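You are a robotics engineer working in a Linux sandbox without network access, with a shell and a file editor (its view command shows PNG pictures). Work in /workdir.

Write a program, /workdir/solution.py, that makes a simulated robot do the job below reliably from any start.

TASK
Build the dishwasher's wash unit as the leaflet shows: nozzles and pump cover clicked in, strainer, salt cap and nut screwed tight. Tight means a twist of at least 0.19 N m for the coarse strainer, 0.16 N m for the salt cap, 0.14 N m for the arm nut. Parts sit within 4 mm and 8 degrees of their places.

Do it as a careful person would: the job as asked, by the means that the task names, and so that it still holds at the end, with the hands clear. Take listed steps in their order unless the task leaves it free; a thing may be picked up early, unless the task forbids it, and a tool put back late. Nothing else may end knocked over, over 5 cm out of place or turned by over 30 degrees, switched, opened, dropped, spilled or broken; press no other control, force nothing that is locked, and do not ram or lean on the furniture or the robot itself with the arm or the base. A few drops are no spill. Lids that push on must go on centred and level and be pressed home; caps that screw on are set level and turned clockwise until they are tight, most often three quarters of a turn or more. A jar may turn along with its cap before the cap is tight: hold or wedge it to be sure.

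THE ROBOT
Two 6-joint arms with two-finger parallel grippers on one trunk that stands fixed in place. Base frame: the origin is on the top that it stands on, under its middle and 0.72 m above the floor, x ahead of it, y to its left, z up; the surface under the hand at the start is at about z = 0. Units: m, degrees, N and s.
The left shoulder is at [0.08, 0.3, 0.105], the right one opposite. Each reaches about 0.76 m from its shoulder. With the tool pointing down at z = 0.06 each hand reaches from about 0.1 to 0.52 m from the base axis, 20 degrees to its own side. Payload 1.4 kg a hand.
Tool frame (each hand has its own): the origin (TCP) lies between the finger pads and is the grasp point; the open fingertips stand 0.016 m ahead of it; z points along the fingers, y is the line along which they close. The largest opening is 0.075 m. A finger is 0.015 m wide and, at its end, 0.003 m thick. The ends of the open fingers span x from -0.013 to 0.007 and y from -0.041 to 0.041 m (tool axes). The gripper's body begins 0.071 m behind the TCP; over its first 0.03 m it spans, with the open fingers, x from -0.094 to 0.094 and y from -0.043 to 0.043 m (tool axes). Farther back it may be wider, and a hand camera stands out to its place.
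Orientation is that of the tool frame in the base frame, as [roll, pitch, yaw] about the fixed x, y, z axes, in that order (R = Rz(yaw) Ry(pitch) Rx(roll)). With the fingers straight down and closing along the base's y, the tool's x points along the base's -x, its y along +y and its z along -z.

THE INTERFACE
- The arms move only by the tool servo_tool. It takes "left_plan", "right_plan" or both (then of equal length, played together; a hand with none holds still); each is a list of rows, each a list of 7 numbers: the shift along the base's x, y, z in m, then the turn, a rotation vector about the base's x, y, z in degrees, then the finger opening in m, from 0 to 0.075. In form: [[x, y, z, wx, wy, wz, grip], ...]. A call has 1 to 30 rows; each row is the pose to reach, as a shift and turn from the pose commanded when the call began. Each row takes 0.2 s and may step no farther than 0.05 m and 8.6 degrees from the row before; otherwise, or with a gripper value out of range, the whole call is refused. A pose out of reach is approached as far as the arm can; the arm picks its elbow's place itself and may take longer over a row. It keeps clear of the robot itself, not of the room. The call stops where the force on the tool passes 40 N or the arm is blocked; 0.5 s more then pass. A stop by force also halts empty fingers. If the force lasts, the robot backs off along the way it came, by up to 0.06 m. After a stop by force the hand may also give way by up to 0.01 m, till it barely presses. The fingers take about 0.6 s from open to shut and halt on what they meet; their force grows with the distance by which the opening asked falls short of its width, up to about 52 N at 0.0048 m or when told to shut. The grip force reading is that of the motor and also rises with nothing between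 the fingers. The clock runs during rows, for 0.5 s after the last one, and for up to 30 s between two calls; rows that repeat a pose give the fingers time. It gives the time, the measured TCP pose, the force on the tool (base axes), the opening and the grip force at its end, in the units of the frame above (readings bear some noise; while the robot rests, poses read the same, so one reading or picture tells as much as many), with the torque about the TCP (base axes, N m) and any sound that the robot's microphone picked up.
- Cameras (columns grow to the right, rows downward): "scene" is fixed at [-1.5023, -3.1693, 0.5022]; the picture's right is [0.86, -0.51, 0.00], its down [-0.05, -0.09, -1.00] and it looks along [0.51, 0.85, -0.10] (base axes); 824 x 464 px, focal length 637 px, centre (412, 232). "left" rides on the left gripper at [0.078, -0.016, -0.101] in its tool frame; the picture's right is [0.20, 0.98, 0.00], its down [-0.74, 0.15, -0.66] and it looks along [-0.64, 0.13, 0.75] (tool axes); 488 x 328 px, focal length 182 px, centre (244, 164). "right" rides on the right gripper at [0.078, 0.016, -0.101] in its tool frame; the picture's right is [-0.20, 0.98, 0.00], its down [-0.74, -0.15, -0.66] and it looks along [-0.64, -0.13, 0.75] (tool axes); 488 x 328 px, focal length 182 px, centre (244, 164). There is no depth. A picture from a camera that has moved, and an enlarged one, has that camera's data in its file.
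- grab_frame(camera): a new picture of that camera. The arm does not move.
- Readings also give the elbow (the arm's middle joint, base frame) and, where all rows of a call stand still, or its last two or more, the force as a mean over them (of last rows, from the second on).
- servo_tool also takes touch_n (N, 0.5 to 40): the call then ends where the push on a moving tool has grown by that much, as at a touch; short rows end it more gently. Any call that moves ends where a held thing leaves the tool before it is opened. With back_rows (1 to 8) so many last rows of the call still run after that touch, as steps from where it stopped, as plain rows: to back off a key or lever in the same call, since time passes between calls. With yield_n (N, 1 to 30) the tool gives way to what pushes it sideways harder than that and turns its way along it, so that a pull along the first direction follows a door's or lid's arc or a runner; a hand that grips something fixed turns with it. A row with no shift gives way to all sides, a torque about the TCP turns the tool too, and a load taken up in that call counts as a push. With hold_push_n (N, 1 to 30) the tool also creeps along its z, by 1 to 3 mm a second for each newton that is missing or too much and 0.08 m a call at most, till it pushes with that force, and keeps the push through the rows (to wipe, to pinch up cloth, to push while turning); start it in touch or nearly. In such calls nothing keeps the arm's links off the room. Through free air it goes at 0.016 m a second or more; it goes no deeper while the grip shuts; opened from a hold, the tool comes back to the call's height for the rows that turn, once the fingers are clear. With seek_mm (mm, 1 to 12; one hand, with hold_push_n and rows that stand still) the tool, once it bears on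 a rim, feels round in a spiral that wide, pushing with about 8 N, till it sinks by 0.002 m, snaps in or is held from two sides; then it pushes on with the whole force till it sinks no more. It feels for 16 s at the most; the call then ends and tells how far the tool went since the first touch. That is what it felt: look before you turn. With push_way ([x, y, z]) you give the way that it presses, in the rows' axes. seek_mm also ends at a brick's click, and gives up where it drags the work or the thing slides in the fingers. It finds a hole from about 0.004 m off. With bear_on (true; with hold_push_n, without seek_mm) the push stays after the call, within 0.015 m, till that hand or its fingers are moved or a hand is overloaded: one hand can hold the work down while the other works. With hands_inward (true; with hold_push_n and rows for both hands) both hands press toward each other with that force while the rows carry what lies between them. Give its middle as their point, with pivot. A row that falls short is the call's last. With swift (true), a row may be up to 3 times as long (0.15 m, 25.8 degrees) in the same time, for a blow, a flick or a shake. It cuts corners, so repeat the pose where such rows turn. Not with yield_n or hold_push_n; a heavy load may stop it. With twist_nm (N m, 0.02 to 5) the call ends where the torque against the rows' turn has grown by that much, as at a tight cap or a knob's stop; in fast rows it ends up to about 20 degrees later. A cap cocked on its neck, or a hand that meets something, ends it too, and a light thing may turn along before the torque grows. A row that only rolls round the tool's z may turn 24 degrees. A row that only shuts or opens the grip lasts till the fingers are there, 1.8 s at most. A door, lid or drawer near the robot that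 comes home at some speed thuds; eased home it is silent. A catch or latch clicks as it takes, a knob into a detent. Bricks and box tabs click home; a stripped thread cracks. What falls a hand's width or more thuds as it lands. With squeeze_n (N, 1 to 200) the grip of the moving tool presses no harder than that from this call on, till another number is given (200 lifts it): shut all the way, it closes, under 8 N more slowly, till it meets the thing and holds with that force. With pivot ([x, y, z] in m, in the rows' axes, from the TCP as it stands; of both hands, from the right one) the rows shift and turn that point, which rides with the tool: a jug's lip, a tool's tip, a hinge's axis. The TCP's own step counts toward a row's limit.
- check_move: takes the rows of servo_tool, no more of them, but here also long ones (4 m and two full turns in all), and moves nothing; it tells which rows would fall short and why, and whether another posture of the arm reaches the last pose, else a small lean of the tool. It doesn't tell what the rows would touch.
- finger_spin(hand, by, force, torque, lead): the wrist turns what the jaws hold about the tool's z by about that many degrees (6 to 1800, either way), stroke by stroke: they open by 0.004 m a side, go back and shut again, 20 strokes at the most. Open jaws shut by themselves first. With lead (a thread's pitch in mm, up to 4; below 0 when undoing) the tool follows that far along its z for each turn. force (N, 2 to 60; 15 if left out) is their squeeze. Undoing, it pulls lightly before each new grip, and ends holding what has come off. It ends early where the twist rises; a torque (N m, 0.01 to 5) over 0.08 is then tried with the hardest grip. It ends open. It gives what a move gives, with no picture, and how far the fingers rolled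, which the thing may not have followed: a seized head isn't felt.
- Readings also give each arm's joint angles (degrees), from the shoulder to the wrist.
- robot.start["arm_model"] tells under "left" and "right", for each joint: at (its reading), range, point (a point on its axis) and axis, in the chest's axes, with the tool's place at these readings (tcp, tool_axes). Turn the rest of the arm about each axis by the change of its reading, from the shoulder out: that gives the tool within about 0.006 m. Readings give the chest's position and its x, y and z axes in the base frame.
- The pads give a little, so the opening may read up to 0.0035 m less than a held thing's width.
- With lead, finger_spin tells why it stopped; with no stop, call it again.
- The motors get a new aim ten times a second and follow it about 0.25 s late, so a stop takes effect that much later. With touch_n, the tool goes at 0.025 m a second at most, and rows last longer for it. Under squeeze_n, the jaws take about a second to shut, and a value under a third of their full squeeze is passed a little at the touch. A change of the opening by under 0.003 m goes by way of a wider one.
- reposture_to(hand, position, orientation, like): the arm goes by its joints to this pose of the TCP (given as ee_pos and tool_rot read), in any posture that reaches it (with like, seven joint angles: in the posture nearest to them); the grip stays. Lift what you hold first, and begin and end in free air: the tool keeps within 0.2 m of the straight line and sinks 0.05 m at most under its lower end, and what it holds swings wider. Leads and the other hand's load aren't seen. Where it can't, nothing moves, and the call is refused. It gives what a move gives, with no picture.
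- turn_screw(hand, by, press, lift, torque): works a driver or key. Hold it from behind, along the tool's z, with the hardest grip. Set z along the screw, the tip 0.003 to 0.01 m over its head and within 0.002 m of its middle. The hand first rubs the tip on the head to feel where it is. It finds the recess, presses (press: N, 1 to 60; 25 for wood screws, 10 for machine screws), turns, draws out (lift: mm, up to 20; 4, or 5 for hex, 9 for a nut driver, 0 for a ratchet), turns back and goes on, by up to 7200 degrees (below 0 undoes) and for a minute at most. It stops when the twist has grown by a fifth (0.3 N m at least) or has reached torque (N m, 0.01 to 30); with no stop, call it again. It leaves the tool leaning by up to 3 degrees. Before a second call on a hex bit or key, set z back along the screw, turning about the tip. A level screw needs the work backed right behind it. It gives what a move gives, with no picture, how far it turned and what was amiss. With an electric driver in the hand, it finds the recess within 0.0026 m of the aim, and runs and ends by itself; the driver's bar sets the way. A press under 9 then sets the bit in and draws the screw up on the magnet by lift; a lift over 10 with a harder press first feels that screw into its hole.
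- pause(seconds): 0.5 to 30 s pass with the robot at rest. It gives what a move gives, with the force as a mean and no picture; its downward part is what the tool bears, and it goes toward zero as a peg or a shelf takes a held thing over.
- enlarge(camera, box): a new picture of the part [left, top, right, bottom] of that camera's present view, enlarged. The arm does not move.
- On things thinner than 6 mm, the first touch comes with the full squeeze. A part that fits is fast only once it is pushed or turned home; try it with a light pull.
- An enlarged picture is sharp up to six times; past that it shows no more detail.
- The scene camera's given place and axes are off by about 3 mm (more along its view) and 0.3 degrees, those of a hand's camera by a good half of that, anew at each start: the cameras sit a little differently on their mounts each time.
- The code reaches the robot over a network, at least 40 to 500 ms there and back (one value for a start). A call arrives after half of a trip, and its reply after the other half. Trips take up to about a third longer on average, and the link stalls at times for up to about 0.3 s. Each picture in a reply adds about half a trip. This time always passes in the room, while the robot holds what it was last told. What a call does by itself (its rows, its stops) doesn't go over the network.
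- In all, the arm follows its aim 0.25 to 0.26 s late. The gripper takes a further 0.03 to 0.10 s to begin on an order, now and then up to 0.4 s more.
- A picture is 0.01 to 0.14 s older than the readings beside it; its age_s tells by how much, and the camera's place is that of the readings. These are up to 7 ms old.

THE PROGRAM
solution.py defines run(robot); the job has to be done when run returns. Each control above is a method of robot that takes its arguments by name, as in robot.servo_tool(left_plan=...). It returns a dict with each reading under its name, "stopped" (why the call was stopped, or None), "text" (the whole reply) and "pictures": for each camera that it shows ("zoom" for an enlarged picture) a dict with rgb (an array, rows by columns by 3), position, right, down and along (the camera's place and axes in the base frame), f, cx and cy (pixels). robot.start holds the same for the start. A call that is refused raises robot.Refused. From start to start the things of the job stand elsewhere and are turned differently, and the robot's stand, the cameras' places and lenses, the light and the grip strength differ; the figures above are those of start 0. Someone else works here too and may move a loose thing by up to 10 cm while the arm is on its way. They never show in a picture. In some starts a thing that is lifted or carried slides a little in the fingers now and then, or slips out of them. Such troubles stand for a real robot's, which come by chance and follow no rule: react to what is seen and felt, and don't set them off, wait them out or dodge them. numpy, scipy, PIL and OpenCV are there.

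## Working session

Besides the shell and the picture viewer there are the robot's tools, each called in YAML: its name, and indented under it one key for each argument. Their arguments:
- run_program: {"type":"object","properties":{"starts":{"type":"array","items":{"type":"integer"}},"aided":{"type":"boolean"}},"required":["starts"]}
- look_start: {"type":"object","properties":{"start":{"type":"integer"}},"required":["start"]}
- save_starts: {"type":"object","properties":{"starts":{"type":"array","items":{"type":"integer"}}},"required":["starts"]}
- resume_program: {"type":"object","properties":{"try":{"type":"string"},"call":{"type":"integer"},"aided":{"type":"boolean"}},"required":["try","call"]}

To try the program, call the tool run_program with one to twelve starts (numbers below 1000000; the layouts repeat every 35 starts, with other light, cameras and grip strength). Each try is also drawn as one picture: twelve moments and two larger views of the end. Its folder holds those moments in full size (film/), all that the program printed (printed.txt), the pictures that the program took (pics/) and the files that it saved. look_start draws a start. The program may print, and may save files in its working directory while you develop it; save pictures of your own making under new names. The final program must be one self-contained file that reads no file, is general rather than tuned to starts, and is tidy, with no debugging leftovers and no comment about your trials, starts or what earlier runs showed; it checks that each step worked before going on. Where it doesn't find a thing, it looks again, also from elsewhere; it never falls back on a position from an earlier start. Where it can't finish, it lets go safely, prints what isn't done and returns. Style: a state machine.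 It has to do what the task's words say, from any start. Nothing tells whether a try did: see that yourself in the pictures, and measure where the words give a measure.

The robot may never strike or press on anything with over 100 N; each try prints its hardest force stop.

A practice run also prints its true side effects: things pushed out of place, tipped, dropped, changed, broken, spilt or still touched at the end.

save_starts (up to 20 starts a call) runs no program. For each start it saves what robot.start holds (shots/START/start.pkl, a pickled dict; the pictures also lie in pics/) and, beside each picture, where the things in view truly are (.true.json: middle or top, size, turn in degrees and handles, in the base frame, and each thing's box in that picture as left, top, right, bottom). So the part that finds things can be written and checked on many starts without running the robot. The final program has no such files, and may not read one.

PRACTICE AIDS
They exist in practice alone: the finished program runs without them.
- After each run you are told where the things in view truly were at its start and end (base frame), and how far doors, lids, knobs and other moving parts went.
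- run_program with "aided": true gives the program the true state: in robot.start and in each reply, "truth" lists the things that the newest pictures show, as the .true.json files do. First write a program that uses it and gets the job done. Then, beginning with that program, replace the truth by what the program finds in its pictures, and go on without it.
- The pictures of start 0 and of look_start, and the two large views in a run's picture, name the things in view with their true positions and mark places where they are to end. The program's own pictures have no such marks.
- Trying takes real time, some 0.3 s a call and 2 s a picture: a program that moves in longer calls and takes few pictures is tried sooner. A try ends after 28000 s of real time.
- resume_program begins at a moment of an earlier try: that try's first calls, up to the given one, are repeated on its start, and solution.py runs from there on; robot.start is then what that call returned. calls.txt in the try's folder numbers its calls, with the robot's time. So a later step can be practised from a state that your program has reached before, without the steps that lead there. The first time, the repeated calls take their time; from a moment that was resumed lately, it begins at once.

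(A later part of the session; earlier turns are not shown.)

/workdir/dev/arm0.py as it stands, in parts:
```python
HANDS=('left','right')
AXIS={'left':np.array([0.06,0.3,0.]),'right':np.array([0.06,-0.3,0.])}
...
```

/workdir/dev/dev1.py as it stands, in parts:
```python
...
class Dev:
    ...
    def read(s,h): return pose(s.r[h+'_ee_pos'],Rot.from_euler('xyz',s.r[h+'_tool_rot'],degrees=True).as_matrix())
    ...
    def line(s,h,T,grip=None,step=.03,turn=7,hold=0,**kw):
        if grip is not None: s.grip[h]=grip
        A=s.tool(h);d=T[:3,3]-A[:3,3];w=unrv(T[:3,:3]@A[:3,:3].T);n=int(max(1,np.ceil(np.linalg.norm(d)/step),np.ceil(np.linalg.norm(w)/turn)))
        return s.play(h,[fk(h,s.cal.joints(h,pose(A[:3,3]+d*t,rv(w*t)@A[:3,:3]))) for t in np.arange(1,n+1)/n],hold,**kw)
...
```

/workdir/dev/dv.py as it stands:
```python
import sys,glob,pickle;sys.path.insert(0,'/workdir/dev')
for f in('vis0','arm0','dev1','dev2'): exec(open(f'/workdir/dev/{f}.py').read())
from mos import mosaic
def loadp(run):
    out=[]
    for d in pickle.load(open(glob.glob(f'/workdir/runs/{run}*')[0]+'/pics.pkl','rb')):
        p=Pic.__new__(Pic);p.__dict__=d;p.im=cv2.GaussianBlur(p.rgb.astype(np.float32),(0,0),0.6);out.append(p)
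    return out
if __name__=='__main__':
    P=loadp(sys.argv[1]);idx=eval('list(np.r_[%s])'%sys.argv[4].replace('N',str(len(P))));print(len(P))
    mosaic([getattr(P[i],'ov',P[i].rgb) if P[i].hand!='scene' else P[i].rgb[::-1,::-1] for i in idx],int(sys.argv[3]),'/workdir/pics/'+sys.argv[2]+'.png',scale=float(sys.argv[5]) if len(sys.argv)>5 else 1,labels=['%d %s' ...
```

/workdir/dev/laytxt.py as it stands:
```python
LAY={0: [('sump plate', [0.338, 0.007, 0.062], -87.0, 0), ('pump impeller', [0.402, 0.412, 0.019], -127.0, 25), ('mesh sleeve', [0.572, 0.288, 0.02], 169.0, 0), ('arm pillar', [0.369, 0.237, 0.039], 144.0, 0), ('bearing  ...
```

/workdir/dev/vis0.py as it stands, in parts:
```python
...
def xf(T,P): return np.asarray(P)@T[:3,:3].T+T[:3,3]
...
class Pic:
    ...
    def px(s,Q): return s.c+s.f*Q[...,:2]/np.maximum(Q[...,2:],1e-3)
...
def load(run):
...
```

View /workdir/pics/a.png

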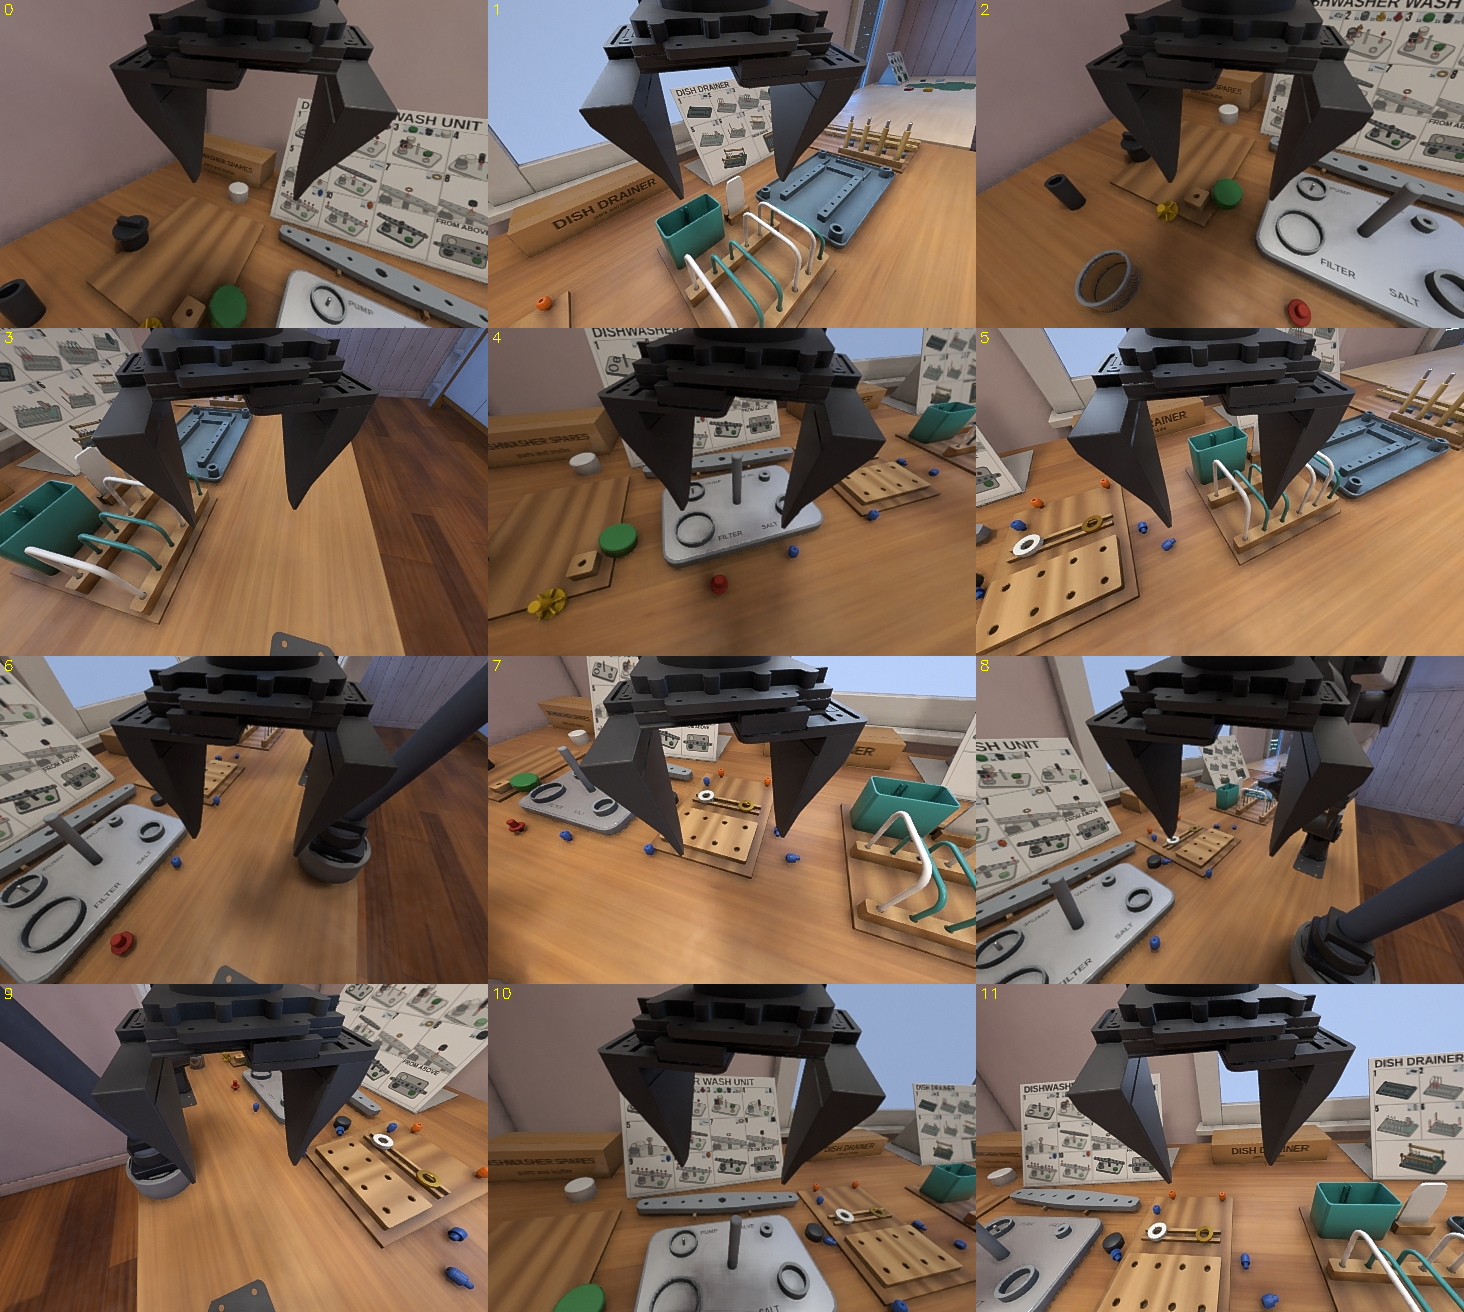

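```bash
cd /workdir; cat > /tmp/l.py <<'E'
import sys
for f in('vis0','laytxt','arm0'): exec(open(f'/workdir/dev/{f}.py').read())
for n,c,y,t in LAY[int(sys.argv[1])]:
    c=np.array(c);print('%-18s'%n,c,y,t,' '.join('%s r%.2f az%.0f'%(h[0],np.hypot(*(c-AXIS[h])[:2]),np.degrees(np.arctan2(*(c-AXIS[h])[1::-1]))) for h in HANDS))
E
cp /tmp/l.py dev/pl.py; python dev/pl.py 11; tail -30 runs/015_start11/printed.txt; cat runs/015_start11/calls.txt | head -30; cat runs/015_start11/*.json 2>/dev/null | head
```

```text
sump plate         [ 0.28  -0.041  0.062] -91.0 0 l r0.41 az-57 r r0.34 az50
check valve        [0.311 0.364 0.023] 161.0 0 l r0.26 az14 r r0.71 az69
mesh sleeve        [0.242 0.323 0.028] 152.0 0 l r0.18 az7 r r0.65 az74
arm pillar         [0.532 0.266 0.031] 56.0 0 l r0.47 az-4 r r0.74 az50
bearing ring       [ 0.35 -0.29  0.02] -90.0 0 l r0.66 az-64 r r0.29 az2
wash arm           [ 0.445 -0.03   0.019] -90.0 0 l r0.51 az-41 r r0.47 az35
thrust washer      [ 0.35  -0.38   0.018] -90.0 0 l r0.74 az-67 r r0.30 az-15
pump cover         [0.125 0.079 0.017] 41.0 0 l r0.23 az-74 r r0.38 az80
coarse strainer    [0.433 0.364 0.038] -177.0 0 l r0.38 az10 r r0.76 az61
salt cap           [0.381 0.281 0.019] 147.0 0 l r0.32 az-3 r r0.66 az61
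arm nut            [ 0.138 -0.386  0.011] 88.0 0 l r0.69 az-84 r r0.12 az-48
drive nozzle       [ 0.467 -0.295  0.011] 9.0 0 l r0.72 az-56 r r0.41 az1
spray nozzle       [ 0.321 -0.481  0.011] -30.0 0 l r0.82 az-72 r r0.32 az-35
spray nozzle       [ 0.516 -0.341  0.011] -54.0 0 l r0.79 az-55 r r0.46 az-5
sump board         [0.339 0.276 0.012] -88.0 0 l r0.28 az-5 r r0.64 az64
nozzle board       [ 0.33  -0.335  0.01 ] -90.0 0 l r0.69 az-67 r r0.27 az-7
tall hoop          [ 0.25  -0.59   0.064] -90.0 0 l r0.91 az-78 r r0.35 az-57
low hoop           [ 0.25  -0.624  0.048] -90.0 0 l r0.94 az-78 r r0.38 az-60
low hoop           [ 0.25  -0.658  0.048] -90.0 0 l r0.98 az-79 r r0.41 az-62
tall hoop          [ 0.25  -0.692  0.064] -90.0 0 l r1.01 az-79 r r0.44 az-64
pump impeller      [0.119 0.193 0.014] 148.0 0 l r0.12 az-61 r r0.50 az83
spray nozzle       [ 0.24  -0.315  0.023] -135.0 0 l r0.64 az-74 r r0.18 az-5
spray nozzle       [ 0.159 -0.049  0.011] 43.0 0 l r0.36 az-74 r r0.27 az68
spray nozzle       [ 0.149 -0.152  0.011] 19.0 0 l r0.46 az-79 r r0.17 az59
spray nozzle       [ 0.159 -0.244  0.011] 74.0 0 l r0.55 az-80 r r0.11 az29
drive nozzle       [ 0.263 -0.2    0.011] -89.0 0 l r0.54 az-68 r r0.23 az26
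37 near t=59.3 foot [-0.  -0.   2.1] F [0.5, -1.1, -0.2] T [0.02, 0.02, 0.0] o 0.0002 0.1
37 settled t=59.3 foot [-0.  -0.   2.1] F [0.5, -1.1, -0.2] T [0.02, 0.02, 0.0] o 0.0002 0.1
38 down to -10.6 t=61.4 foot [-0.1 -0.4 -6.2] F [-0.48, 1.0, 5.79] T [-0.47, -0.22, -0.03] o 0.0002 0.0
true (array([317., 264.,  28.]), 156.0, 0) foot [239.   41.2  33.5] [0.28, -0.041, 0.062] -91.0 0
STATE filter 41
 # 44 None ["left hand out of reach, approached as far as the arm can: row 3 (row 3: the arm would meet the robot's body; short by 0.013 m and 1.0 degrees)"]
pick pump impeller q 0.75 [ 0.2  0.2  0.1  0.8  0.9 -0. ]
 # 46 None ["left hand out of reach, approached as far as the arm can: row 1 (row 1: the arm would meet the robot's body; short by 0.021 m and 0.0 degrees)"]
 # 47 None ["left hand out of reach, approached as far as the arm can: row 1 (row 1: the arm would meet the robot's body; short by 0.011 m and 0.0 degrees)"]
48 shut [  0.7   0.2 -53.1] t=75.4 [118.6 192.5  82.7] F [0.05, -0.78, 0.9] T [0.16, 0.06, 0.05] o 0.0001 20.9
49 lifted t=76.7 [118.9 193.1 106.4] F [-0.1, 0.6, -1.1] T [0.0, -0.01, 0.0] o 0.0001 20.4
held pump impeller q 0.11 move [-1.7 -1.1 -0.6] [-0.4 -0.8 -0. ] at [ 0.7 -0.8 62.4] [ 0.009 -0.001 -1.   ]
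held pump impeller q 0.17 move [-2.8 -0.1 -1.6] [0.4 4.5 0. ] at [-2.2 -0.9 60.8] [-0.07   0.005 -0.998]
seat q 0.84 [-1.9  1.2 -0.3] [ 0.2  0.1 -0. ]
58 near t=86.5 foot [-0.5  1.4  2.7] F [0.5, -0.6, -0.3] T [-0.01, -0.02, 0.01] o 0.0001 20.9
60 settled t=88.6 foot [-0.1  0.8  4. ] F [-1.2, 1.7, -0.5] T [0.0, -0.02, 0.02] o 0.0001 21.0
61 down to -14.6 t=91.1 foot [  1.5  -0.9 -16.7] F [0.37, -0.15, 0.16] T [-0.01, 0.01, 0.03] o 0.0001 21.3
true None foot [327.2  34.5  36.7] [0.28, -0.041, 0.062] -91.0 0
STATE pump 64
pick check valve q 0.58 [ 4.9  2.2 -1.9  0.5 -1.9 -0. ]
71 shut [ 0.3 -0.9  0.5] t=104.8 [304.  363.7  37.7] F [-0.38, -0.26, 0.26] T [0.05, 0.01, 0.05] o 0.0226 23.7
72 lifted t=106.0 [302.5 363.4  61. ] F [0.5, -0.1, 0.2] T [-0.03, -0.03, -0.01] o 0.0226 23.7
held check valve q 0.61 move [ 0.6  0.4 -1.2] [-2.5 -4.   0.9] at [ 1.1 -0.6  7.6] [-0.272 -0.041 -0.961]
held check valve q 0.46 move [-0.4  0.1  0.4] [-0.2  0.7  0. ] at [ 0.7 -0.5  8. ] [-0.284 -0.045 -0.958]
seat q 0.82 [-1.  0. -0.] [0.1 0.1 0.2]
81 near t=118.0 foot [0.2 0.7 0.1] F [0.1, -1.8, 1.2] T [0.04, -0.02, -0.01] o 0.0226 23.5
82 settled t=119.0 foot [0.1 0.5 2.2] F [-0.9, -0.1, -0.3] T [-0.03, 0.03, -0.01] o 0.0226 23.9
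83 down to -12.0 t=121.3 foot [ 0.4 -0.3 -1. ] F [-0.78, 0.13, 2.37] T [0.04, 0.02, 0.03] o 0.0226 23.4
true (array([ 327., -116.,   39.]), 89.0, 0) foot [ 326.  -116.7   35.1] [0.28, -0.041, 0.062] -91.0 0
STATE valve 86
1 1.6 s servo_tool
2 3.2 s servo_tool
3 5.9 s servo_tool
4 6.2 s grab_frame
5 8.6 s servo_tool
6 8.9 s grab_frame
7 11.7 s servo_tool
8 12.1 s grab_frame
9 15.6 s servo_tool
10 16.0 s grab_frame
11 19.9 s servo_tool
12 22.4 s servo_tool
13 22.7 s grab_frame
14 24.8 s servo_tool
15 25.2 s grab_frame
16 27.8 s servo_tool
17 28.2 s grab_frame
18 31.7 s servo_tool
19 32.0 s grab_frame
20 34.9 s servo_tool
21 35.9 s servo_tool
22 37.3 s servo_tool
23 39.0 s servo_tool
24 39.4 s enlarge
25 41.4 s servo_tool
26 42.7 s servo_tool
27 47.0 s servo_tool
28 48.2 s servo_tool
29 48.6 s enlarge
30 50.6 s servo_tool
```

```bash
cd /workdir; cat > /tmp/a.py <<'E'
import pickle,numpy as np
L=pickle.load(open('dev/layouts.pkl','rb'))
seen={}
for s,T in L.items():
    for t in T: seen.setdefault(t['name'],t)
for n,t in seen.items(): print(n,t['size'],t['foot_top_z'],[k for k in t if k not in('name','centre','size','yaw','tilt','foot_top_z','box')])
def R(a): a=np.radians(a);return np.array([[np.cos(a),-np.sin(a)],[np.sin(a),np.cos(a)]])
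for s,T in L.items():
    g=lambda n:[t for t in T if t['name']==n][0]
    P=g('sump plate');B=g('nozzle board');A=g('wash arm');S=g('sump board')
    rel=lambda t:(R(-B['yaw'])@(np.array(t['centre'][:2])-B['centre'][:2])*1000).round().astype(int)
    print(s,'P',P['centre'][:2],int(P['yaw']),'A',A['centre'][:2],int(A['yaw']),'B',B['centre'][:2],int(B['yaw']),'ring',rel(g('bearing ring')),g('bearing ring')['centre'][2],'wash',rel(g('thrust washer')),g('thrust washer')['centre'][2],'S',S['centre'][:2],int(S['yaw']))
E
python /tmp/a.py
```

```text
sump plate [0.27, 0.176, 0.123] [0.0, 0.123] []
pump impeller [0.034, 0.033, 0.027] [-0.003, 0.041] []
mesh sleeve [0.055, 0.055, 0.04] [0.0, 0.04] []
arm pillar [0.027, 0.027, 0.062] [0.008, 0.07] []
bearing ring [0.033, 0.033, 0.008] [0.016, 0.024] []
wash arm [0.36, 0.048, 0.014] [0.012, 0.026] []
thrust washer [0.031, 0.031, 0.004] [0.016, 0.02] []
pump cover [0.054, 0.054, 0.034] [0.008, 0.042] []
salt cap [0.052, 0.052, 0.021] [0.008, 0.029] []
arm nut [0.034, 0.034, 0.021] [0.0, 0.021] []
spray nozzle [0.015, 0.015, 0.022] [0.0, 0.022] []
drive nozzle [0.015, 0.015, 0.022] [0.008, 0.03] []
sump board [0.21, 0.25, 0.024] [0.0, 0.024] []
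nozzle board [0.19, 0.25, 0.02] [0.0, 0.02] []
tall hoop [0.006, 0.104, 0.109] [0.01, 0.119] []
low hoop [0.006, 0.104, 0.076] [0.01, 0.086] []
coarse strainer [0.058, 0.058, 0.059] [0.0, 0.059] []
check valve [0.024, 0.024, 0.029] [0.0, 0.029] []
arm rest [0.126, 0.06, 0.012] [0.0, 0.012] []
wash unit leaflet [0.42, 0.193, 0.265] [0.0, 0.265] []
cutlery holder [0.054, 0.107, 0.085] [0.008, 0.093] []
hoop board [0.21, 0.25, 0.032] [0.0, 0.032] []
holder divider [0.046, 0.004, 0.104] [0.008, 0.112] []
0 P [0.338, 0.007] -87 A [0.501, -0.012] -85 B [0.362, -0.352] -91 ring [-45  20] 0.02 wash [45 21] 0.018 S [0.391, 0.3] -90
1 P [0.248, -0.18] 92 A [0.455, -0.12] -85 B [0.38, -0.435] -90 ring [-45  20] 0.02 wash [45 20] 0.018 S [0.38, 0.185] -90
2 P [0.235, 0.007] -156 A [0.495, -0.02] -87 B [0.448, -0.363] -88 ring [-45  21] 0.02 wash [45 20] 0.018 S [0.38, 0.285] -90Traceback (most recent call last):
  File "/tmp/a.py", line 10, in <module>
    P=g('sump plate');B=g('nozzle board');A=g('wash arm');S=g('sump board')
                        ~^^^^^^^^^^^^^^^^
  File "/tmp/a.py", line 9, in <lambda>
    g=lambda n:[t for t in T if t['name']==n][0]
               ~~~~~~~~~~~~~~~~~~~~~~~~~~~~~~^^^
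IndexError: list index out of range
```

```bash
cd /workdir; sed -i 's/g=lambda n:\[t for t in T if t\[.name.\]==n\]\[0\]/g=lambda n:([t for t in T if t["name"]==n]+[dict(centre=[9,9,9],yaw=0)])[0]/' /tmp/a.py; sed -i "s/^for n,t in seen.items.*//; s/,'S',S\['centre'\]\[:2\],int(S\['yaw'\]))/,'S',S['centre'][:2],int(S['yaw']),'L',g('wash unit leaflet')['centre'][:2],int(g('wash unit leaflet')['yaw']),'rest',g('arm rest')['centre'][:2])/" /tmp/a.py; python /tmp/a.py | sed 's/\[9, 9\] 0//; s/rest \[9, 9\]//; s/0\.\([0-9]\)/.\1/g'
```

```text
0 P [.338, .007] -87 A [.501, -.012] -85 B [.362, -.352] -91 ring [-45  20] .02 wash [45 21] .018 S [.391, .3] -90 L  
1 P [.248, -.18] 92 A [.455, -.12] -85 B [.38, -.435] -90 ring [-45  20] .02 wash [45 20] .018 S [.38, .185] -90 L [.655, -.17] -91 rest [.455, -.12]
2 P [.235, .007] -156 A [.495, -.02] -87 B [.448, -.363] -88 ring [-45  21] .02 wash [45 20] .018 S [.38, .285] -90 L  rest [.495, -.02]
3 P [.34, .17] -90 A [.482, .164] -94 B  ring [-8600 -9090] .02 wash [-8600 -9180] .018 S [.38, .485] -90 L [9, 9] 0 rest [.482, .164]
4 P [.339, .062] -90 A [.495, .07] -90 B [.38, -.235] -90 ring [-45  20] .02 wash [45 20] .018 S [.38, .385] -90 L  
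5 P [.292, -.129] 89 A [.504, -.123] -88 B [.38, -.435] -90 ring [-45  20] .02 wash [45 20] .018 S [.38, .185] -90 L [.661, -.14] -94 rest [.504, -.123]
6 P [.243, .108] 19 A [.498, .084] 86 B [.392, -.224] -87 ring [-44  20] .02 wash [45 20] .018 S [.38, .385] -90 L  rest [.505, .068]
7 P [.268, .069] -25 A [.499, -.004] -90 B [.411, -.299] -89 ring [-46  20] .02 wash [44 20] .018 S [.38, .335] -90 L  rest [.499, -.004]
8 P [.215, -.044] -169 A [.51, -.017] -88 B [.387, -.331] -88 ring [-45  20] .02 wash [45 19] .018 S [.38, .285] -90 L  rest [.51, -.017]
9 P [.299, .052] -4 A [.495, -.03] -90 B [.38, -.334] -90 ring [-44  20] .02 wash [46 20] .018 S [.38, .285] -90 L [.666, -.03] -90 rest [.495, -.03]
10 P [.307, .181] 175 A [.495, .17] -90 B [.38, -.135] -90 ring [-45  20] .02 wash [45 20] .018 S  L [9, 9] 0 rest [.495, .17]
11 P [.28, -.041] -91 A [.445, -.03] -90 B [.33, -.335] -90 ring [-45  20] .02 wash [45 20] .018 S [.339, .276] -88 L  
12 P [.255, -.147] -89 A [.395, -.13] -90 B [.246, -.425] -90 ring [-44  20] .02 wash [46 20] .018 S [.311, .182] -92 L  rest [.395, -.13]
13 P [.332, -.127] -95 A [.486, -.139] -93 B [.396, -.443] -92 ring [-45  19] .02 wash [45 21] .018 S [.38, .185] -90 L [.673, -.223] -87 rest [.486, -.139]
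14 P [.319, .19] 87 A [.471, .183] -89 B  ring [-8610 -9082] .02 wash [-8609 -9172] .018 S [9, 9] 0 L [9, 9] 0 
15 P [.268, -.154] -58 A [.492, -.125] -87 B [.377, -.434] -91 ring [-45  20] .02 wash [45 21] .018 S [.38, .185] -90 L [.656, -.126] -91 rest [.492, -.125]
16 P [.292, -.023] 124 A [.509, -.028] -93 B [.38, -.335] -90 ring [-45  20] .02 wash [45 20] .018 S [.38, .285] -90 L  rest [.509, -.028]
17 P [.297, .08] -87 A [.447, .062] -92 B [.33, -.235] -90 ring [-45  20] .02 wash [45 20] .018 S [.342, .374] -91 L  rest [.447, .062]
18 P [.244, -.006] -24 A [.472, -.036] -95 B [.38, -.335] -90 ring [-45  20] .02 wash [45 20] .018 S [.375, .279] -87 L [.65, -.083] -86 rest [.472, -.036]
19 P [.218, -.055] 174 A [.509, -.118] -95 B [.38, -.435] -90 ring [-45  20] .02 wash [45 20] .018 S [.38, .185] -90 L  rest [.509, -.118]
20 P [.31, -.13] -88 A [.485, -.126] -91 B [.392, -.444] -89 ring [-45  20] .02 wash [45 20] .018 S [.38, .185] -90 L [.646, -.128] -92 rest [.485, -.126]
21 P [.292, -.065] 178 A [.493, -.003] -88 B  ring [-8600 -9290] .02 wash [-8600 -9380] .018 S [9, 9] 0 L [9, 9] 0 
22 P [.347, .009] -88 A [.51, -.021] -88 B [.38, -.335] -90 ring [-45  20] .02 wash [45 20] .018 S [.4, .281] -91 L  rest [.51, -.021]
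23 P [.31, .186] -90 A [.451, .216] -90 B  ring [-8602 -9040] .02 wash [-8608 -9130] .018 S [9, 9] 0 L [9, 9] 0 rest [.451, .216]
24 P [.222, -.109] 86 A [.442, -.145] -81 B [.364, -.45] -89 ring [-45  20] .02 wash [45 20] .018 S [.384, .186] -90 L  rest [.442, -.145]
25 P [.226, .06] 167 A [.457, .065] -88 B [.38, -.235] -90 ring [-45  20] .02 wash [45 20] .018 S [.38, .385] -90 L  
26 P [.343, .065] -87 A [.497, .058] -88 B [.38, -.235] -90 ring [-45  20] .02 wash [45 20] .018 S [.38, .385] -90 L  
27 P [.271, .007] -56 A [.469, .031] -88 B [.38, -.285] -90 ring [-45  20] .02 wash [45 20] .018 S [.375, .37] -89 L  rest [.469, .031]
28 P [.328, -.014] -93 A [.508, -.018] -87 B [.38, -.335] -90 ring [-45  20] .02 wash [45 20] .018 S [.38, .285] -90 L  rest [.508, -.018]
29 P [.34, -.13] -90 A [.495, -.13] -90 B [.289, -.464] -95 ring [-45  19] .02 wash [45 20] .018 S [.39, .18] -85 L  rest [.495, -.13]
30 P [.293, -.106] 76 A [.475, -.143] -92 B [.38, -.435] -90 ring [-45  20] .02 wash [45 20] .018 S [.38, .185] -90 L [.653, -.109] -94 rest [.475, -.143]
31 P [.269, -.114] 85 A [.482, -.155] -89 B [.374, -.464] -94 ring [-44  20] .02 wash [46 20] .018 S [.417, .21] -96 L  rest [.482, -.155]
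32 P [.34, -.08] -90 A [.495, -.08] -90 B [.346, -.386] -90 ring [-45  20] .02 wash [45 20] .018 S [.38, .235] -90 L  rest [.495, -.08]
33 P [.351, -.149] -91 A [.512, -.134] -90 B [.38, -.435] -90 ring [-45  20] .02 wash [45 20] .018 S [.401, .203] -79 L [.677, -.141] -92 rest [.512, -.134]
34 P [.207, -.087] -8 A [.482, -.035] -83 B [.38, -.335] -90 ring [-45  20] .02 wash [45 20] .018 S [.425, .317] -98 L [.665, -.054] -92 rest [.482, -.035]
```

```bash
mkdir -p /workdir/src; cd /workdir/src; cat > a_base.py <<'E'
"""Builds the dishwasher's wash unit.

Lengths are in millimetres and angles in degrees, except where the robot is called.
Poses are 4 x 4 matrices; a part's own z runs up its axis from its foot.
"""
from dataclasses import dataclass

import cv2
import numpy as np
from scipy.spatial import ConvexHull
from scipy.spatial.transform import Rotation

HANDS = ('left', 'right')
UP = np.array([0., 0., 1.])
RAD = np.pi / 180


# ---------------------------------------------------------------- geometry

def norm(v):
    return np.linalg.norm(v, axis=-1)


def unit(v):
    return v / np.maximum(norm(v), 1e-12)[..., None]


def angle(a, b):
    return np.arctan2(norm(np.cross(a, b)), (a * b).sum(-1)) / RAD


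def bearing(v):
    return np.arctan2(v[..., 1], v[..., 0]) / RAD


def wrap(deg, period=360):
    return (deg + period / 2) % period - period / 2


def rot(axis, deg):
    c, s = np.cos(np.multiply(deg, RAD)), np.sin(np.multiply(deg, RAD))
    j, k = (axis + 1) % 3, (axis + 2) % 3
    R = np.zeros(np.shape(c) + (3, 3))
    R[..., axis, axis] = 1
    R[..., j, j] = R[..., k, k] = c
    R[..., k, j], R[..., j, k] = s, -s
    return R


def turn(vector):
    return Rotation.from_rotvec(np.multiply(vector, RAD)).as_matrix()


def turn_of(R):
    return Rotation.from_matrix(R).as_rotvec() / RAD


def swing(a, b):
    """The least rotation that takes direction a to b."""
    return turn(unit(np.cross(a, b) + [1e-9, 0, 0]) * angle(a, b))


def pose(p=(0, 0, 0), R=np.eye(3)):
    T = np.zeros(np.broadcast_shapes(np.shape(p)[:-1], np.shape(R)[:-2]) + (4, 4))
    T[..., :3, :3], T[..., :3, 3], T[..., 3, 3] = R, p, 1
    return T


def inv(T):
    R = np.swapaxes(T[..., :3, :3], -1, -2)
    return pose(-(R @ T[..., :3, 3:])[..., 0], R)


def place(T, points):
    points = np.asarray(points, float)
    if points.ndim == 1:
        return T[..., :3, :3] @ points + T[..., :3, 3]
    return points @ np.swapaxes(T[..., :3, :3], -1, -2) + T[..., None, :3, 3]


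def twist(d):
    return pose(d[..., :3], turn(d[..., 3:]))


def twist_of(T):
    return np.concatenate([T[..., :3, 3], turn_of(T[..., :3, :3])], -1)


def between(A, B, n):
    """n poses on the straight way from A (left out) to B."""
    t = np.arange(1, n + 1)[:, None] / n
    R = turn(t * turn_of(B[:3, :3] @ A[:3, :3].T)) @ A[:3, :3]
    return pose(A[:3, 3] + t * (B[:3, 3] - A[:3, 3]), R)


def about(point, R):
    """The motion that turns by R about a point."""
    return pose(point - R @ point, R)


E
cat > b_arm.py <<'E'
# ---------------------------------------------------------------- arm kinematics

BASE = {'left': np.array([60., 300., 0.]), 'right': np.array([60., -300., 0.])}
MOUNT = {'left': pose([78, -16, -100.3], turn([-34.35, -27.95, 74.70])),
         'right': pose([78, 16, -100.3], turn([-29.52, -36.24, 96.83]))}
DOWN = np.diag([-1., 1., -1.])
JOINT_LOW = np.array([-140, -88, 2, -88, -88, -118])
JOINT_HIGH = np.array([140, 118, 175, 88, 88, 118])
SHOULDER, UPPER_ARM = np.array([20., 0, 105]), np.array([0., 0, 264])
FOREARM, WRIST, GRIPPER = np.array([245., 0, 60]), np.array([74., 0, 0]), np.array([44., 0, 166.4])


def chain(q):
    """Joint points, the wrist link's axes and the tool pose, from the arm's own base."""
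    waist, fore = rot(2, q[..., 0]), q[..., 1] + q[..., 2] - 90
    link = waist @ rot(1, fore + q[..., 3])
    steps = [waist @ SHOULDER, waist @ rot(1, q[..., 1]) @ UPPER_ARM, waist @ rot(1, fore) @ FOREARM, link @ WRIST]
    points = np.cumsum(np.stack(steps, -2), -2)
    R = link @ rot(2, q[..., 4]) @ rot(0, q[..., 5]) @ rot(1, 90)
    return points, link, pose(points[..., 3, :] + R @ GRIPPER, R)


def solve(T):
    """Joint angles for a tool pose given from the arm's own base; NaN where out of reach."""
    R = T[..., :3, :3]
    wrist = T[..., :3, 3] - R @ GRIPPER
    waist = bearing(wrist)
    L = rot(2, -waist) @ R
    pitch = np.arctan2(-L[..., 2, 2], L[..., 0, 2])
    side = np.arcsin(np.clip(L[..., 1, 2], -1, 1)) / RAD
    r = norm(wrist[..., :2]) - SHOULDER[0] - WRIST[0] * np.cos(pitch)
    z = wrist[..., 2] - SHOULDER[2] + WRIST[0] * np.sin(pitch)
    a, b, d = norm(UPPER_ARM), norm(FOREARM), np.hypot(r, z)
    with np.errstate(invalid='ignore'):
        upper = 90 - (np.arctan2(z, r) + np.arccos((a * a + d * d - b * b) / (2 * a * d))) / RAD
        elbow = 180 - (np.arccos((a * a + b * b - d * d) / (2 * a * b)) - np.arctan2(FOREARM[2], FOREARM[0])) / RAD
    M = np.swapaxes(rot(1, pitch / RAD) @ rot(2, side), -1, -2) @ L
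    roll = np.arctan2(M[..., 1, 0], -M[..., 2, 0]) / RAD
    return np.stack([waist, upper, elbow, pitch / RAD - upper - elbow + 90, side, roll], -1)


def slack(q):
    """Degrees left to the nearest joint limit."""
    return np.nan_to_num(np.minimum(q - JOINT_LOW, JOINT_HIGH - q).min(-1), nan=-99)


def weight_torques(q):
    points, link, T = chain(q)
    hand = points[..., 3:, :] + 60 * T[..., None, :3, 2]
    middles = np.concatenate([(points[..., :-1, :] + points[..., 1:, :]) / 2, hand], -2)
    weights = 9.81e-3 * np.array([1.4, 1., .5, .9])
    torques = np.zeros(q.shape)
    for j in range(4):
        lever = weights[j:] @ (middles[..., j:, :] - points[..., j:j + 1, :])
        axis = link[..., :, 2 if j == 3 else 1]
        torques[..., j + 1] = lever[..., 0] * axis[..., 1] - lever[..., 1] * axis[..., 0]
    return torques


def aimed(hand, point, lean=0., yaw=0.):
    """Tool pose at a point: fingers down, leaning away from the arm's base."""
    return pose(point, rot(2, bearing(point - BASE[hand])) @ rot(1, -lean) @ rot(2, yaw) @ DOWN)


def polar(hand, inward, radius, z, lean):
    """Tool pose by the arm's swing toward the other arm, its radius and its height."""
    side = -1 if hand == 'left' else 1
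    return aimed(hand, BASE[hand] + rot(2, side * inward) @ [radius, 0, z], lean)


class Calibration:
    """Kalman filter over the sump plate's place and over what parts each arm from its readings:
    joint offsets, flex under weight, joint gains, the stand and the camera's mount."""
    MEAN = np.r_[[0] * 6, 0, .1, .1, .35, .4, 0, [0] * 18]
    SPREAD = np.r_[.7, 1, 1.7, 2.3, 1.7, 1.5, 0, .05, .1, .25, .4, 0, [1] * 6,
                   7, 4, 2, .5, .8, .1, 1.2, 1.2, 1.2, .12, .12, .12]
    OWN = {'left': slice(0, 30), 'right': slice(30, 60)}

    def __init__(self):
        self.x = np.r_[self.MEAN, self.MEAN, 0, 0, 0]
        self.P = np.diag(np.r_[self.SPREAD, self.SPREAD, 1, 1, 1] ** 2)

    def own(self, hand, x):
        return (self.x if x is None else x)[..., self.OWN[hand]]

    def joint_error(self, hand, q, x=None):
        y = self.own(hand, x)
        return y[..., :6] + y[..., 6:12] * weight_torques(q) + y[..., 12:18] * (q - [0, 10, 80, 70, 0, 0]) / 100

    def stand(self, hand, x=None):
        return pose(BASE[hand]) @ twist(self.own(hand, x)[..., 18:24])

    def tool(self, hand, q, x=None):
        """Where the tool truly is when the joints read q."""
        return self.stand(hand, x) @ chain(q + self.joint_error(hand, q, x))[2]

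    def mount(self, hand, x=None):
        return MOUNT[hand] @ twist(self.own(hand, x)[..., 24:])

    def camera(self, hand, q, x=None):
        return self.tool(hand, q, x) @ self.mount(hand, x)

    def joints(self, hand, T):
        """What the joints read when the tool truly is at T."""
        q = true = solve(inv(self.stand(hand)) @ T)
        for _ in range(2):
            q = true - self.joint_error(hand, q)
        return q

    def plate(self, x=None):
        x = self.x if x is None else x
        return pose(x[..., 60:] * [1, 1, 0], rot(2, x[..., 62]))

    def put_plate(self, T, spread):
        self.x[60:] = T[0, 3], T[1, 3], bearing(T[:, 0])
        self.P[60:], self.P[:, 60:] = 0, 0
        self.P[60:, 60:] = np.diag(np.square(spread))

    def linear(self, f):
        values = f(self.x + 1e-4 * np.eye(64, 63))
        return values[-1], (values[:-1] - values[-1]).T / 1e-4

    def spread(self, hand, q, T=None):
        """Covariance of the twist, about itself, by which a thing at T (or the plate) may seem off."""
        def view(x):
            return inv(self.camera(hand, q, x)) @ (self.plate(x) if T is None else T)
        J = self.linear(lambda x: twist_of(inv(view(self.x)) @ view(x)))[1]
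        return J @ self.P @ J.T

    def update(self, miss, noise):
        x0 = self.x
        for _ in range(2):
            r, J = self.linear(miss)
            K = self.P @ J.T @ np.linalg.inv(J @ self.P @ J.T + np.diag(np.square(noise)))
            self.x = x0 - K @ (r + J @ (x0 - self.x))
        self.P = self.P - K @ J @ self.P

    def saw_plate(self, hand, q, seen):
        """Takes in the plate's pose as seen from a hand's camera."""
        self.update(lambda x: twist_of(inv(self.plate(x)) @ self.camera(hand, q, x) @ seen), [.7] * 3 + [.17] * 3)


E
cd ..; cat dev/e8.py; cat > /tmp/t.py <<'E'
old={}
for f in('vis0','arm0'): exec(open(f'/workdir/dev/{f}.py').read(),old)
for f in('a_base','b_arm'): exec(open(f'/workdir/src/{f}.py').read())
import time
q=np.array([10,20,70,60,15,30.]);print(chain(q)[2],old['chain'](q)[2],solve(chain(q)[2]),weight_torques(q),old['sag'](q))
c=Calibration();t=time.time();print(np.sqrt(np.diag(c.spread('left',q))),time.time()-t)
Q=q+np.random.randn(3000,6)*10;T=c.tool('left',Q);t=time.time();print(np.nanmax(abs(c.joints('left',T)-Q)),time.time()-t)
E
python /tmp/t.py
```

```text
def run(robot):
  d=Job(robot);d.restore('/workdir/runs/015_start11/state_cal.pkl')
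  try:
    for head in(0,90,-25):
        T=pose([.27,-.17,.165],rot(2,head)@DOWN);d.jgo('right',T,hold=1,grip=.075 if head else .03)
        if head==0:
            C=pose([.27,.17,.29],np.c_[[1,0,0],[0,0,1],[0,-1,0]]@rot(0,-25))
            best=None
            for tilt in range(0,80,5):
                for yaw in range(-60,60,10):
                    A=aim('left',np.array([.24,.1,.25]),tilt,0);A[:3,:3]=rot(2,yaw)@A[:3,:3]
                    if slack(d.cal.joints('left',A))<3: continue
                    Q=xf(inv(A@MOUNT['left']),[.27,-.17,.26]);u=182*Q[:2]/Q[2]+[244,164];e=np.linalg.norm(u-[244,75])
                    if best is None or e<best[0]: best=e,A
            print(best);d.jgo('left',best[1],hold=1)
        for z in(.21,.3):
            p=d.zoom('left',np.array([.27,-.17,z]),.2);p.other=d.tool('right')
        p=d.zoom('scene',0,0) if 0 else None
    d.jgo('left',cyl('left',0,.25,.25,22));d.jgo('right',cyl('right',0,.25,.22,15))
    h='right';ref=d.read(h);out=[]
    for az,z,tilt in((0,.03,0),(0,.03,-15),(0,.03,-30),(0,.03,15),(70,.03,0),(-70,.03,0),(0,.07,0),(95,.03,0)):
        for yaw in(0,30,60,90,115,-60,-90):
            rs=np.arange(.26,.05,-.01);P=[cyl(h,az,r,z,0,yaw) for r in rs]
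            P=[pose(T[:3,3],rv(np.cross(unit((T[:3,3]-AXIS[h])*[1,1,0]),UP)*tilt)@T[:3,:3]) for T in P]
            r=robot.check_move(right_plan=[[*map(float,T[:3,3]-ref[:3,3]),*map(float,unrv(T[:3,:3]@ref[:3,:3].T)),.04] for T in P])
            out.append((az,z,tilt,yaw,P,r['text']))
    print(out[0][-1]);print(r.keys());pickle.dump(out,open('cm.pkl','wb'))
  finally: d.save()
[[ -0.8862   0.1708   0.4307 419.0065]
 [  0.3342   0.8795   0.3388 139.1922]
 [ -0.3209   0.4441  -0.8365 195.6753]
 [  0.       0.       0.       1.    ]] [[-0.8862  0.1708  0.4307  0.419 ]
 [ 0.3342  0.8795  0.3388  0.1392]
 [-0.3209  0.4441 -0.8365  0.1957]
 [ 0.      0.      0.      1.    ]] [10. 20. 70. 60. 15. 30.] [ 0.      7.9857  5.2398  0.6733 -0.1187  0.    ] [ 0.      7.9857  5.2398  0.6733 -0.1187  0.    ]
[24.28   15.1976 22.0365  1.7697  3.2193  1.9683] 0.0032465457916259766
0.00031978434371993103 0.029789447784423828
```

```bash
cd /workdir; python - <<'E'
import sys,glob,pickle
sys.argv=['x'];exec(open('dev/dv.py').read().split("if __name__")[0])
for r in('012_start0','012_start18','012_start2','013_start0'):
    try:
        P=loadp(r);print(r,[(i,p.tag) for i,p in enumerate(P)])
    except Exception as e: print(r,e)
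E
cat dev/e5.py dev/e6.py
```

```text
012_start0 [Errno 2] No such file or directory: '/workdir/runs/012_start0/pics.pkl'
012_start18 [Errno 2] No such file or directory: '/workdir/runs/012_start18/pics.pkl'
012_start2 [Errno 2] No such file or directory: '/workdir/runs/012_start2/pics.pkl'
013_start0 [(0, ''), (1, ''), (2, ''), (3, ''), (4, ''), (5, ''), (6, ''), (7, ''), (8, ''), (9, ''), (10, ''), (11, 'f'), (12, 'p'), (13, 'v'), (14, 's'), (15, 'top'), (16, 'foot'), (17, 'c'), (18, 'c'), (19, 'c'), (20, 'c'), (21, ''), (22, 'f'), (23, 'p'), (24, 'v'), (25, 's'), (26, 'top'), (27, 'foot'), (28, 'c'), (29, 'c'), (30, 'c'), (31, 'c'), (32, ''), (33, 'f'), (34, 'p'), (35, 'v'), (36, 's'), (37, 'top'), (38, 'foot'), (39, 'c'), (40, 'c'), (41, 'c'), (42, 'c')]
def run(robot):
  d=Dev(robot)
  try:
    d.calibrate(5)
    h='left';PT=d.cal.plate();g=GP
    for dist,elev,yaw in((.28,70,0),(.32,35,0),(.3,45,40)):
        T=d.look_pose(h,xf(PT,[0,0,.03]),dist,elev,yaws=(yaw,))
        if T is None: continue
        T[2,3]=max(T[2,3],.15);d.jgo(h,T,hold=2);p=d.see_plate(h)
        for k,P,sz in[(k,[g[k+'x'],g[k+'y'],25],.085) for k in'fpvs']+[('top',[0,0,105],.06),('foot',[0,0,30],.08)]+[('c',[a*120,b*75,10],.1) for a in(1,-1) for b in(1,-1)]:
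            d.zoom(h,xf(PT,np.array(P)/1000),sz,k)
    d.jgo(h,cyl(h,0,0.25,0.25,22))
    h='right';T0=cyl(h,20,.33,.12,0);d.jgo(h,T0);print('friction')
    for ax in(0,1,2):
        out=[]
        for st in[1]*5+[-1]*6+[.3]*8:
            a=d.read(h);v=np.zeros(3);v[ax]=st/1000;d.play(h,[pose(v)@a],hold=1);out.append((d.read(h)[:3,3]-a[:3,3])*1000)
        print(np.array(out).T.round(1))
    a=d.read(h)
    for k in range(3): d.note(robot.pause(seconds=1));print((d.read(h)[:3,3]-a[:3,3])*1000)
  finally: d.save()
SZ={'check valve':.03,'pump impeller':.036,'mesh sleeve':.06,'arm pillar':.062,'bearing ring':.033,'thrust washer':.031,'pump cover':.058,'coarse strainer':.07,'salt cap':.052,'arm nut':.035,'spray nozzle':.022,'drive nozzle':.022}
def run(robot):
  d=Dev(robot)
  try:
    d.calibrate(4);L=d.layout()
    for n,sz in SZ.items():
        near=lambda t:min((abs(np.linalg.norm((t['centre']-AXIS[h])[:2])-.36),h) for h in HANDS)
        t=min([t for t in L if t['name']==n],key=near);h=near(t)[1];P=t['centre']
        for dist,elev in((.33,20),(.26,42),(.23,70)):
            T=None
            for pix in((244,60),(110,140),(380,140),(244,130)):
                for yaw in(0,-40,40):
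                    A=d.look_pose(h,P,dist,elev,yaws=(yaw,),pix=pix)
                    if A is None or abs(A[1,3])>.5 or A[0,3]<.14 or (np.linalg.norm(A[:2,3]-d.cal.x[60:62])<.16 and A[2,3]<.16): continue
                    C=(A@MOUNT[h])[:3,3];e=abs(np.degrees(np.arcsin(unit(C-P)[2]))-elev)+abs(yaw)*.05
                    if T is None or e<T[0]: T=e,A
            if T is None: continue
            A=T[1];B=A.copy();B[2,3]=max(B[2,3],.17)
            if d.tool(h)[2,3]<.15: d.shift(h,[0,0,.16-d.tool(h)[2,3]]) if slack(d.cal.joints(h,pose([0,0,.16-d.tool(h)[2,3]])@d.tool(h)))>0 else 0
            d.jgo(h,A,hold=1);p=d.zoom(h,P,sz*1.5,n);p.thing=t
        d.jgo(h,cyl(h,0,0.25,0.25,22))
    t=[t for t in L if t['name']=='wash arm'][0];h='right';A=pose(t['centre'],rot(2,t['yaw']))
    for dist,elev,yaw in((.3,60,0),(.36,35,0),(.32,50,30)):
        T=d.look_pose(h,t['centre'],dist,elev,yaws=(yaw,))
        if T is None: continue
        T[2,3]=max(T[2,3],.16);d.jgo(h,T,hold=1);p=d.pic(h,tag='arm');p.thing=t
        for x in(-.14,-.07,0,.07,.14): d.zoom(h,xf(A,[x,0,0]),.08,'arm')
  finally: d.save()
```

```bash
cd /workdir; cat > /tmp/o.py <<'E'
import sys,glob,pickle
sys.argv=['x'];exec(open('dev/dv.py').read().split("if __name__")[0])
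P=loadp('014_start11');print([(i,p.hand[0],p.tag[:6]) for i,p in enumerate(P)])
def ortho(p,B,z,a,b,s):
    X,Y=np.meshgrid(np.arange(-a,a,1/s),np.arange(b,-b,-1/s));u=p.px(xf(inv(p.T)@B,np.dstack([X,Y,0*X+z])/1000)).astype(np.float32)
    im=cv2.remap(p.rgb[...,::-1].copy(),u[...,0],u[...,1],cv2.INTER_CUBIC)
    for x in range(-a//10*10+10,a,10): cv2.line(im,(int((x+a)*s),0),(int((x+a)*s),8 if x%50 else 2*b*s),(0,255,0),1)
    for y in range(-b//10*10+10,b,10): cv2.line(im,(0,int((b-y)*s)),(8 if y%50 else 2*a*s,int((b-y)*s)),(0,255,0),1)
    return im
B=pose([.33,-.335,0],rot(2,-90))
I=[ortho(p,B@pose([-.045 if 'ring' in p.tag else .045,.02,0]),16,35,35,5) for p in P if p.tag in('bearing ring','thrust washer')]
J=[p for p in P if p.hand=='right' and p.tag==''][:4]
top=np.hstack(I[1:3]+I[4:6])
im=np.hstack([ortho(p,B,20,116,140,2) for p in J[:3]]);im=np.pad(im,((0,0),(0,top.shape[1]-im.shape[1]),(0,0)))
cv2.imwrite('pics/a.png',np.vstack([top,im]))
E
python /tmp/o.py
```

```text
[(0, 'l', ''), (1, 'l', ''), (2, 'l', ''), (3, 'l', ''), (4, 'r', ''), (5, 'r', ''), (6, 'r', ''), (7, 'r', ''), (8, 'l', 'check '), (9, 'l', 'check '), (10, 'l', 'check '), (11, 'r', 'pump i'), (12, 'r', 'pump i'), (13, 'l', 'mesh s'), (14, 'l', 'mesh s'), (15, 'l', 'mesh s'), (16, 'l', 'arm pi'), (17, 'l', 'arm pi'), (18, 'l', 'arm pi'), (19, 'r', 'bearin'), (20, 'r', 'bearin'), (21, 'r', 'bearin'), (22, 'r', 'thrust'), (23, 'r', 'thrust'), (24, 'r', 'thrust'), (25, 'l', 'coarse'), (26, 'l', 'coarse'), (27, 'l', 'coarse'), (28, 'l', 'salt c'), (29, 'l', 'salt c'), (30, 'l', 'salt c'), (31, 'r', 'arm nu'), (32, 'r', 'arm nu'), (33, 'l', 'spray '), (34, 'l', 'spray '), (35, 'r', 'drive '), (36, 'r', 'drive '), (37, 'r', 'drive '), (38, 'r', 'arm'), (39, 'r', 'arm'), (40, 'r', 'arm'), (41, 'r', 'arm'),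 (42, 'r', 'arm'), (43, 'r', 'arm'), (44, 'r', 'arm'), (45, 'r', 'arm'), (46, 'r', 'arm'), (47, 'r', 'arm'), (48, 'r', 'arm'), (49, 'r', 'arm'), (50, 'r', 'arm'), (51, 'r', 'arm'), (52, 'r', 'arm'), (53, 'r', 'arm'), (54, 'r', 'arm'), (55, 'r', 'arm')]
```

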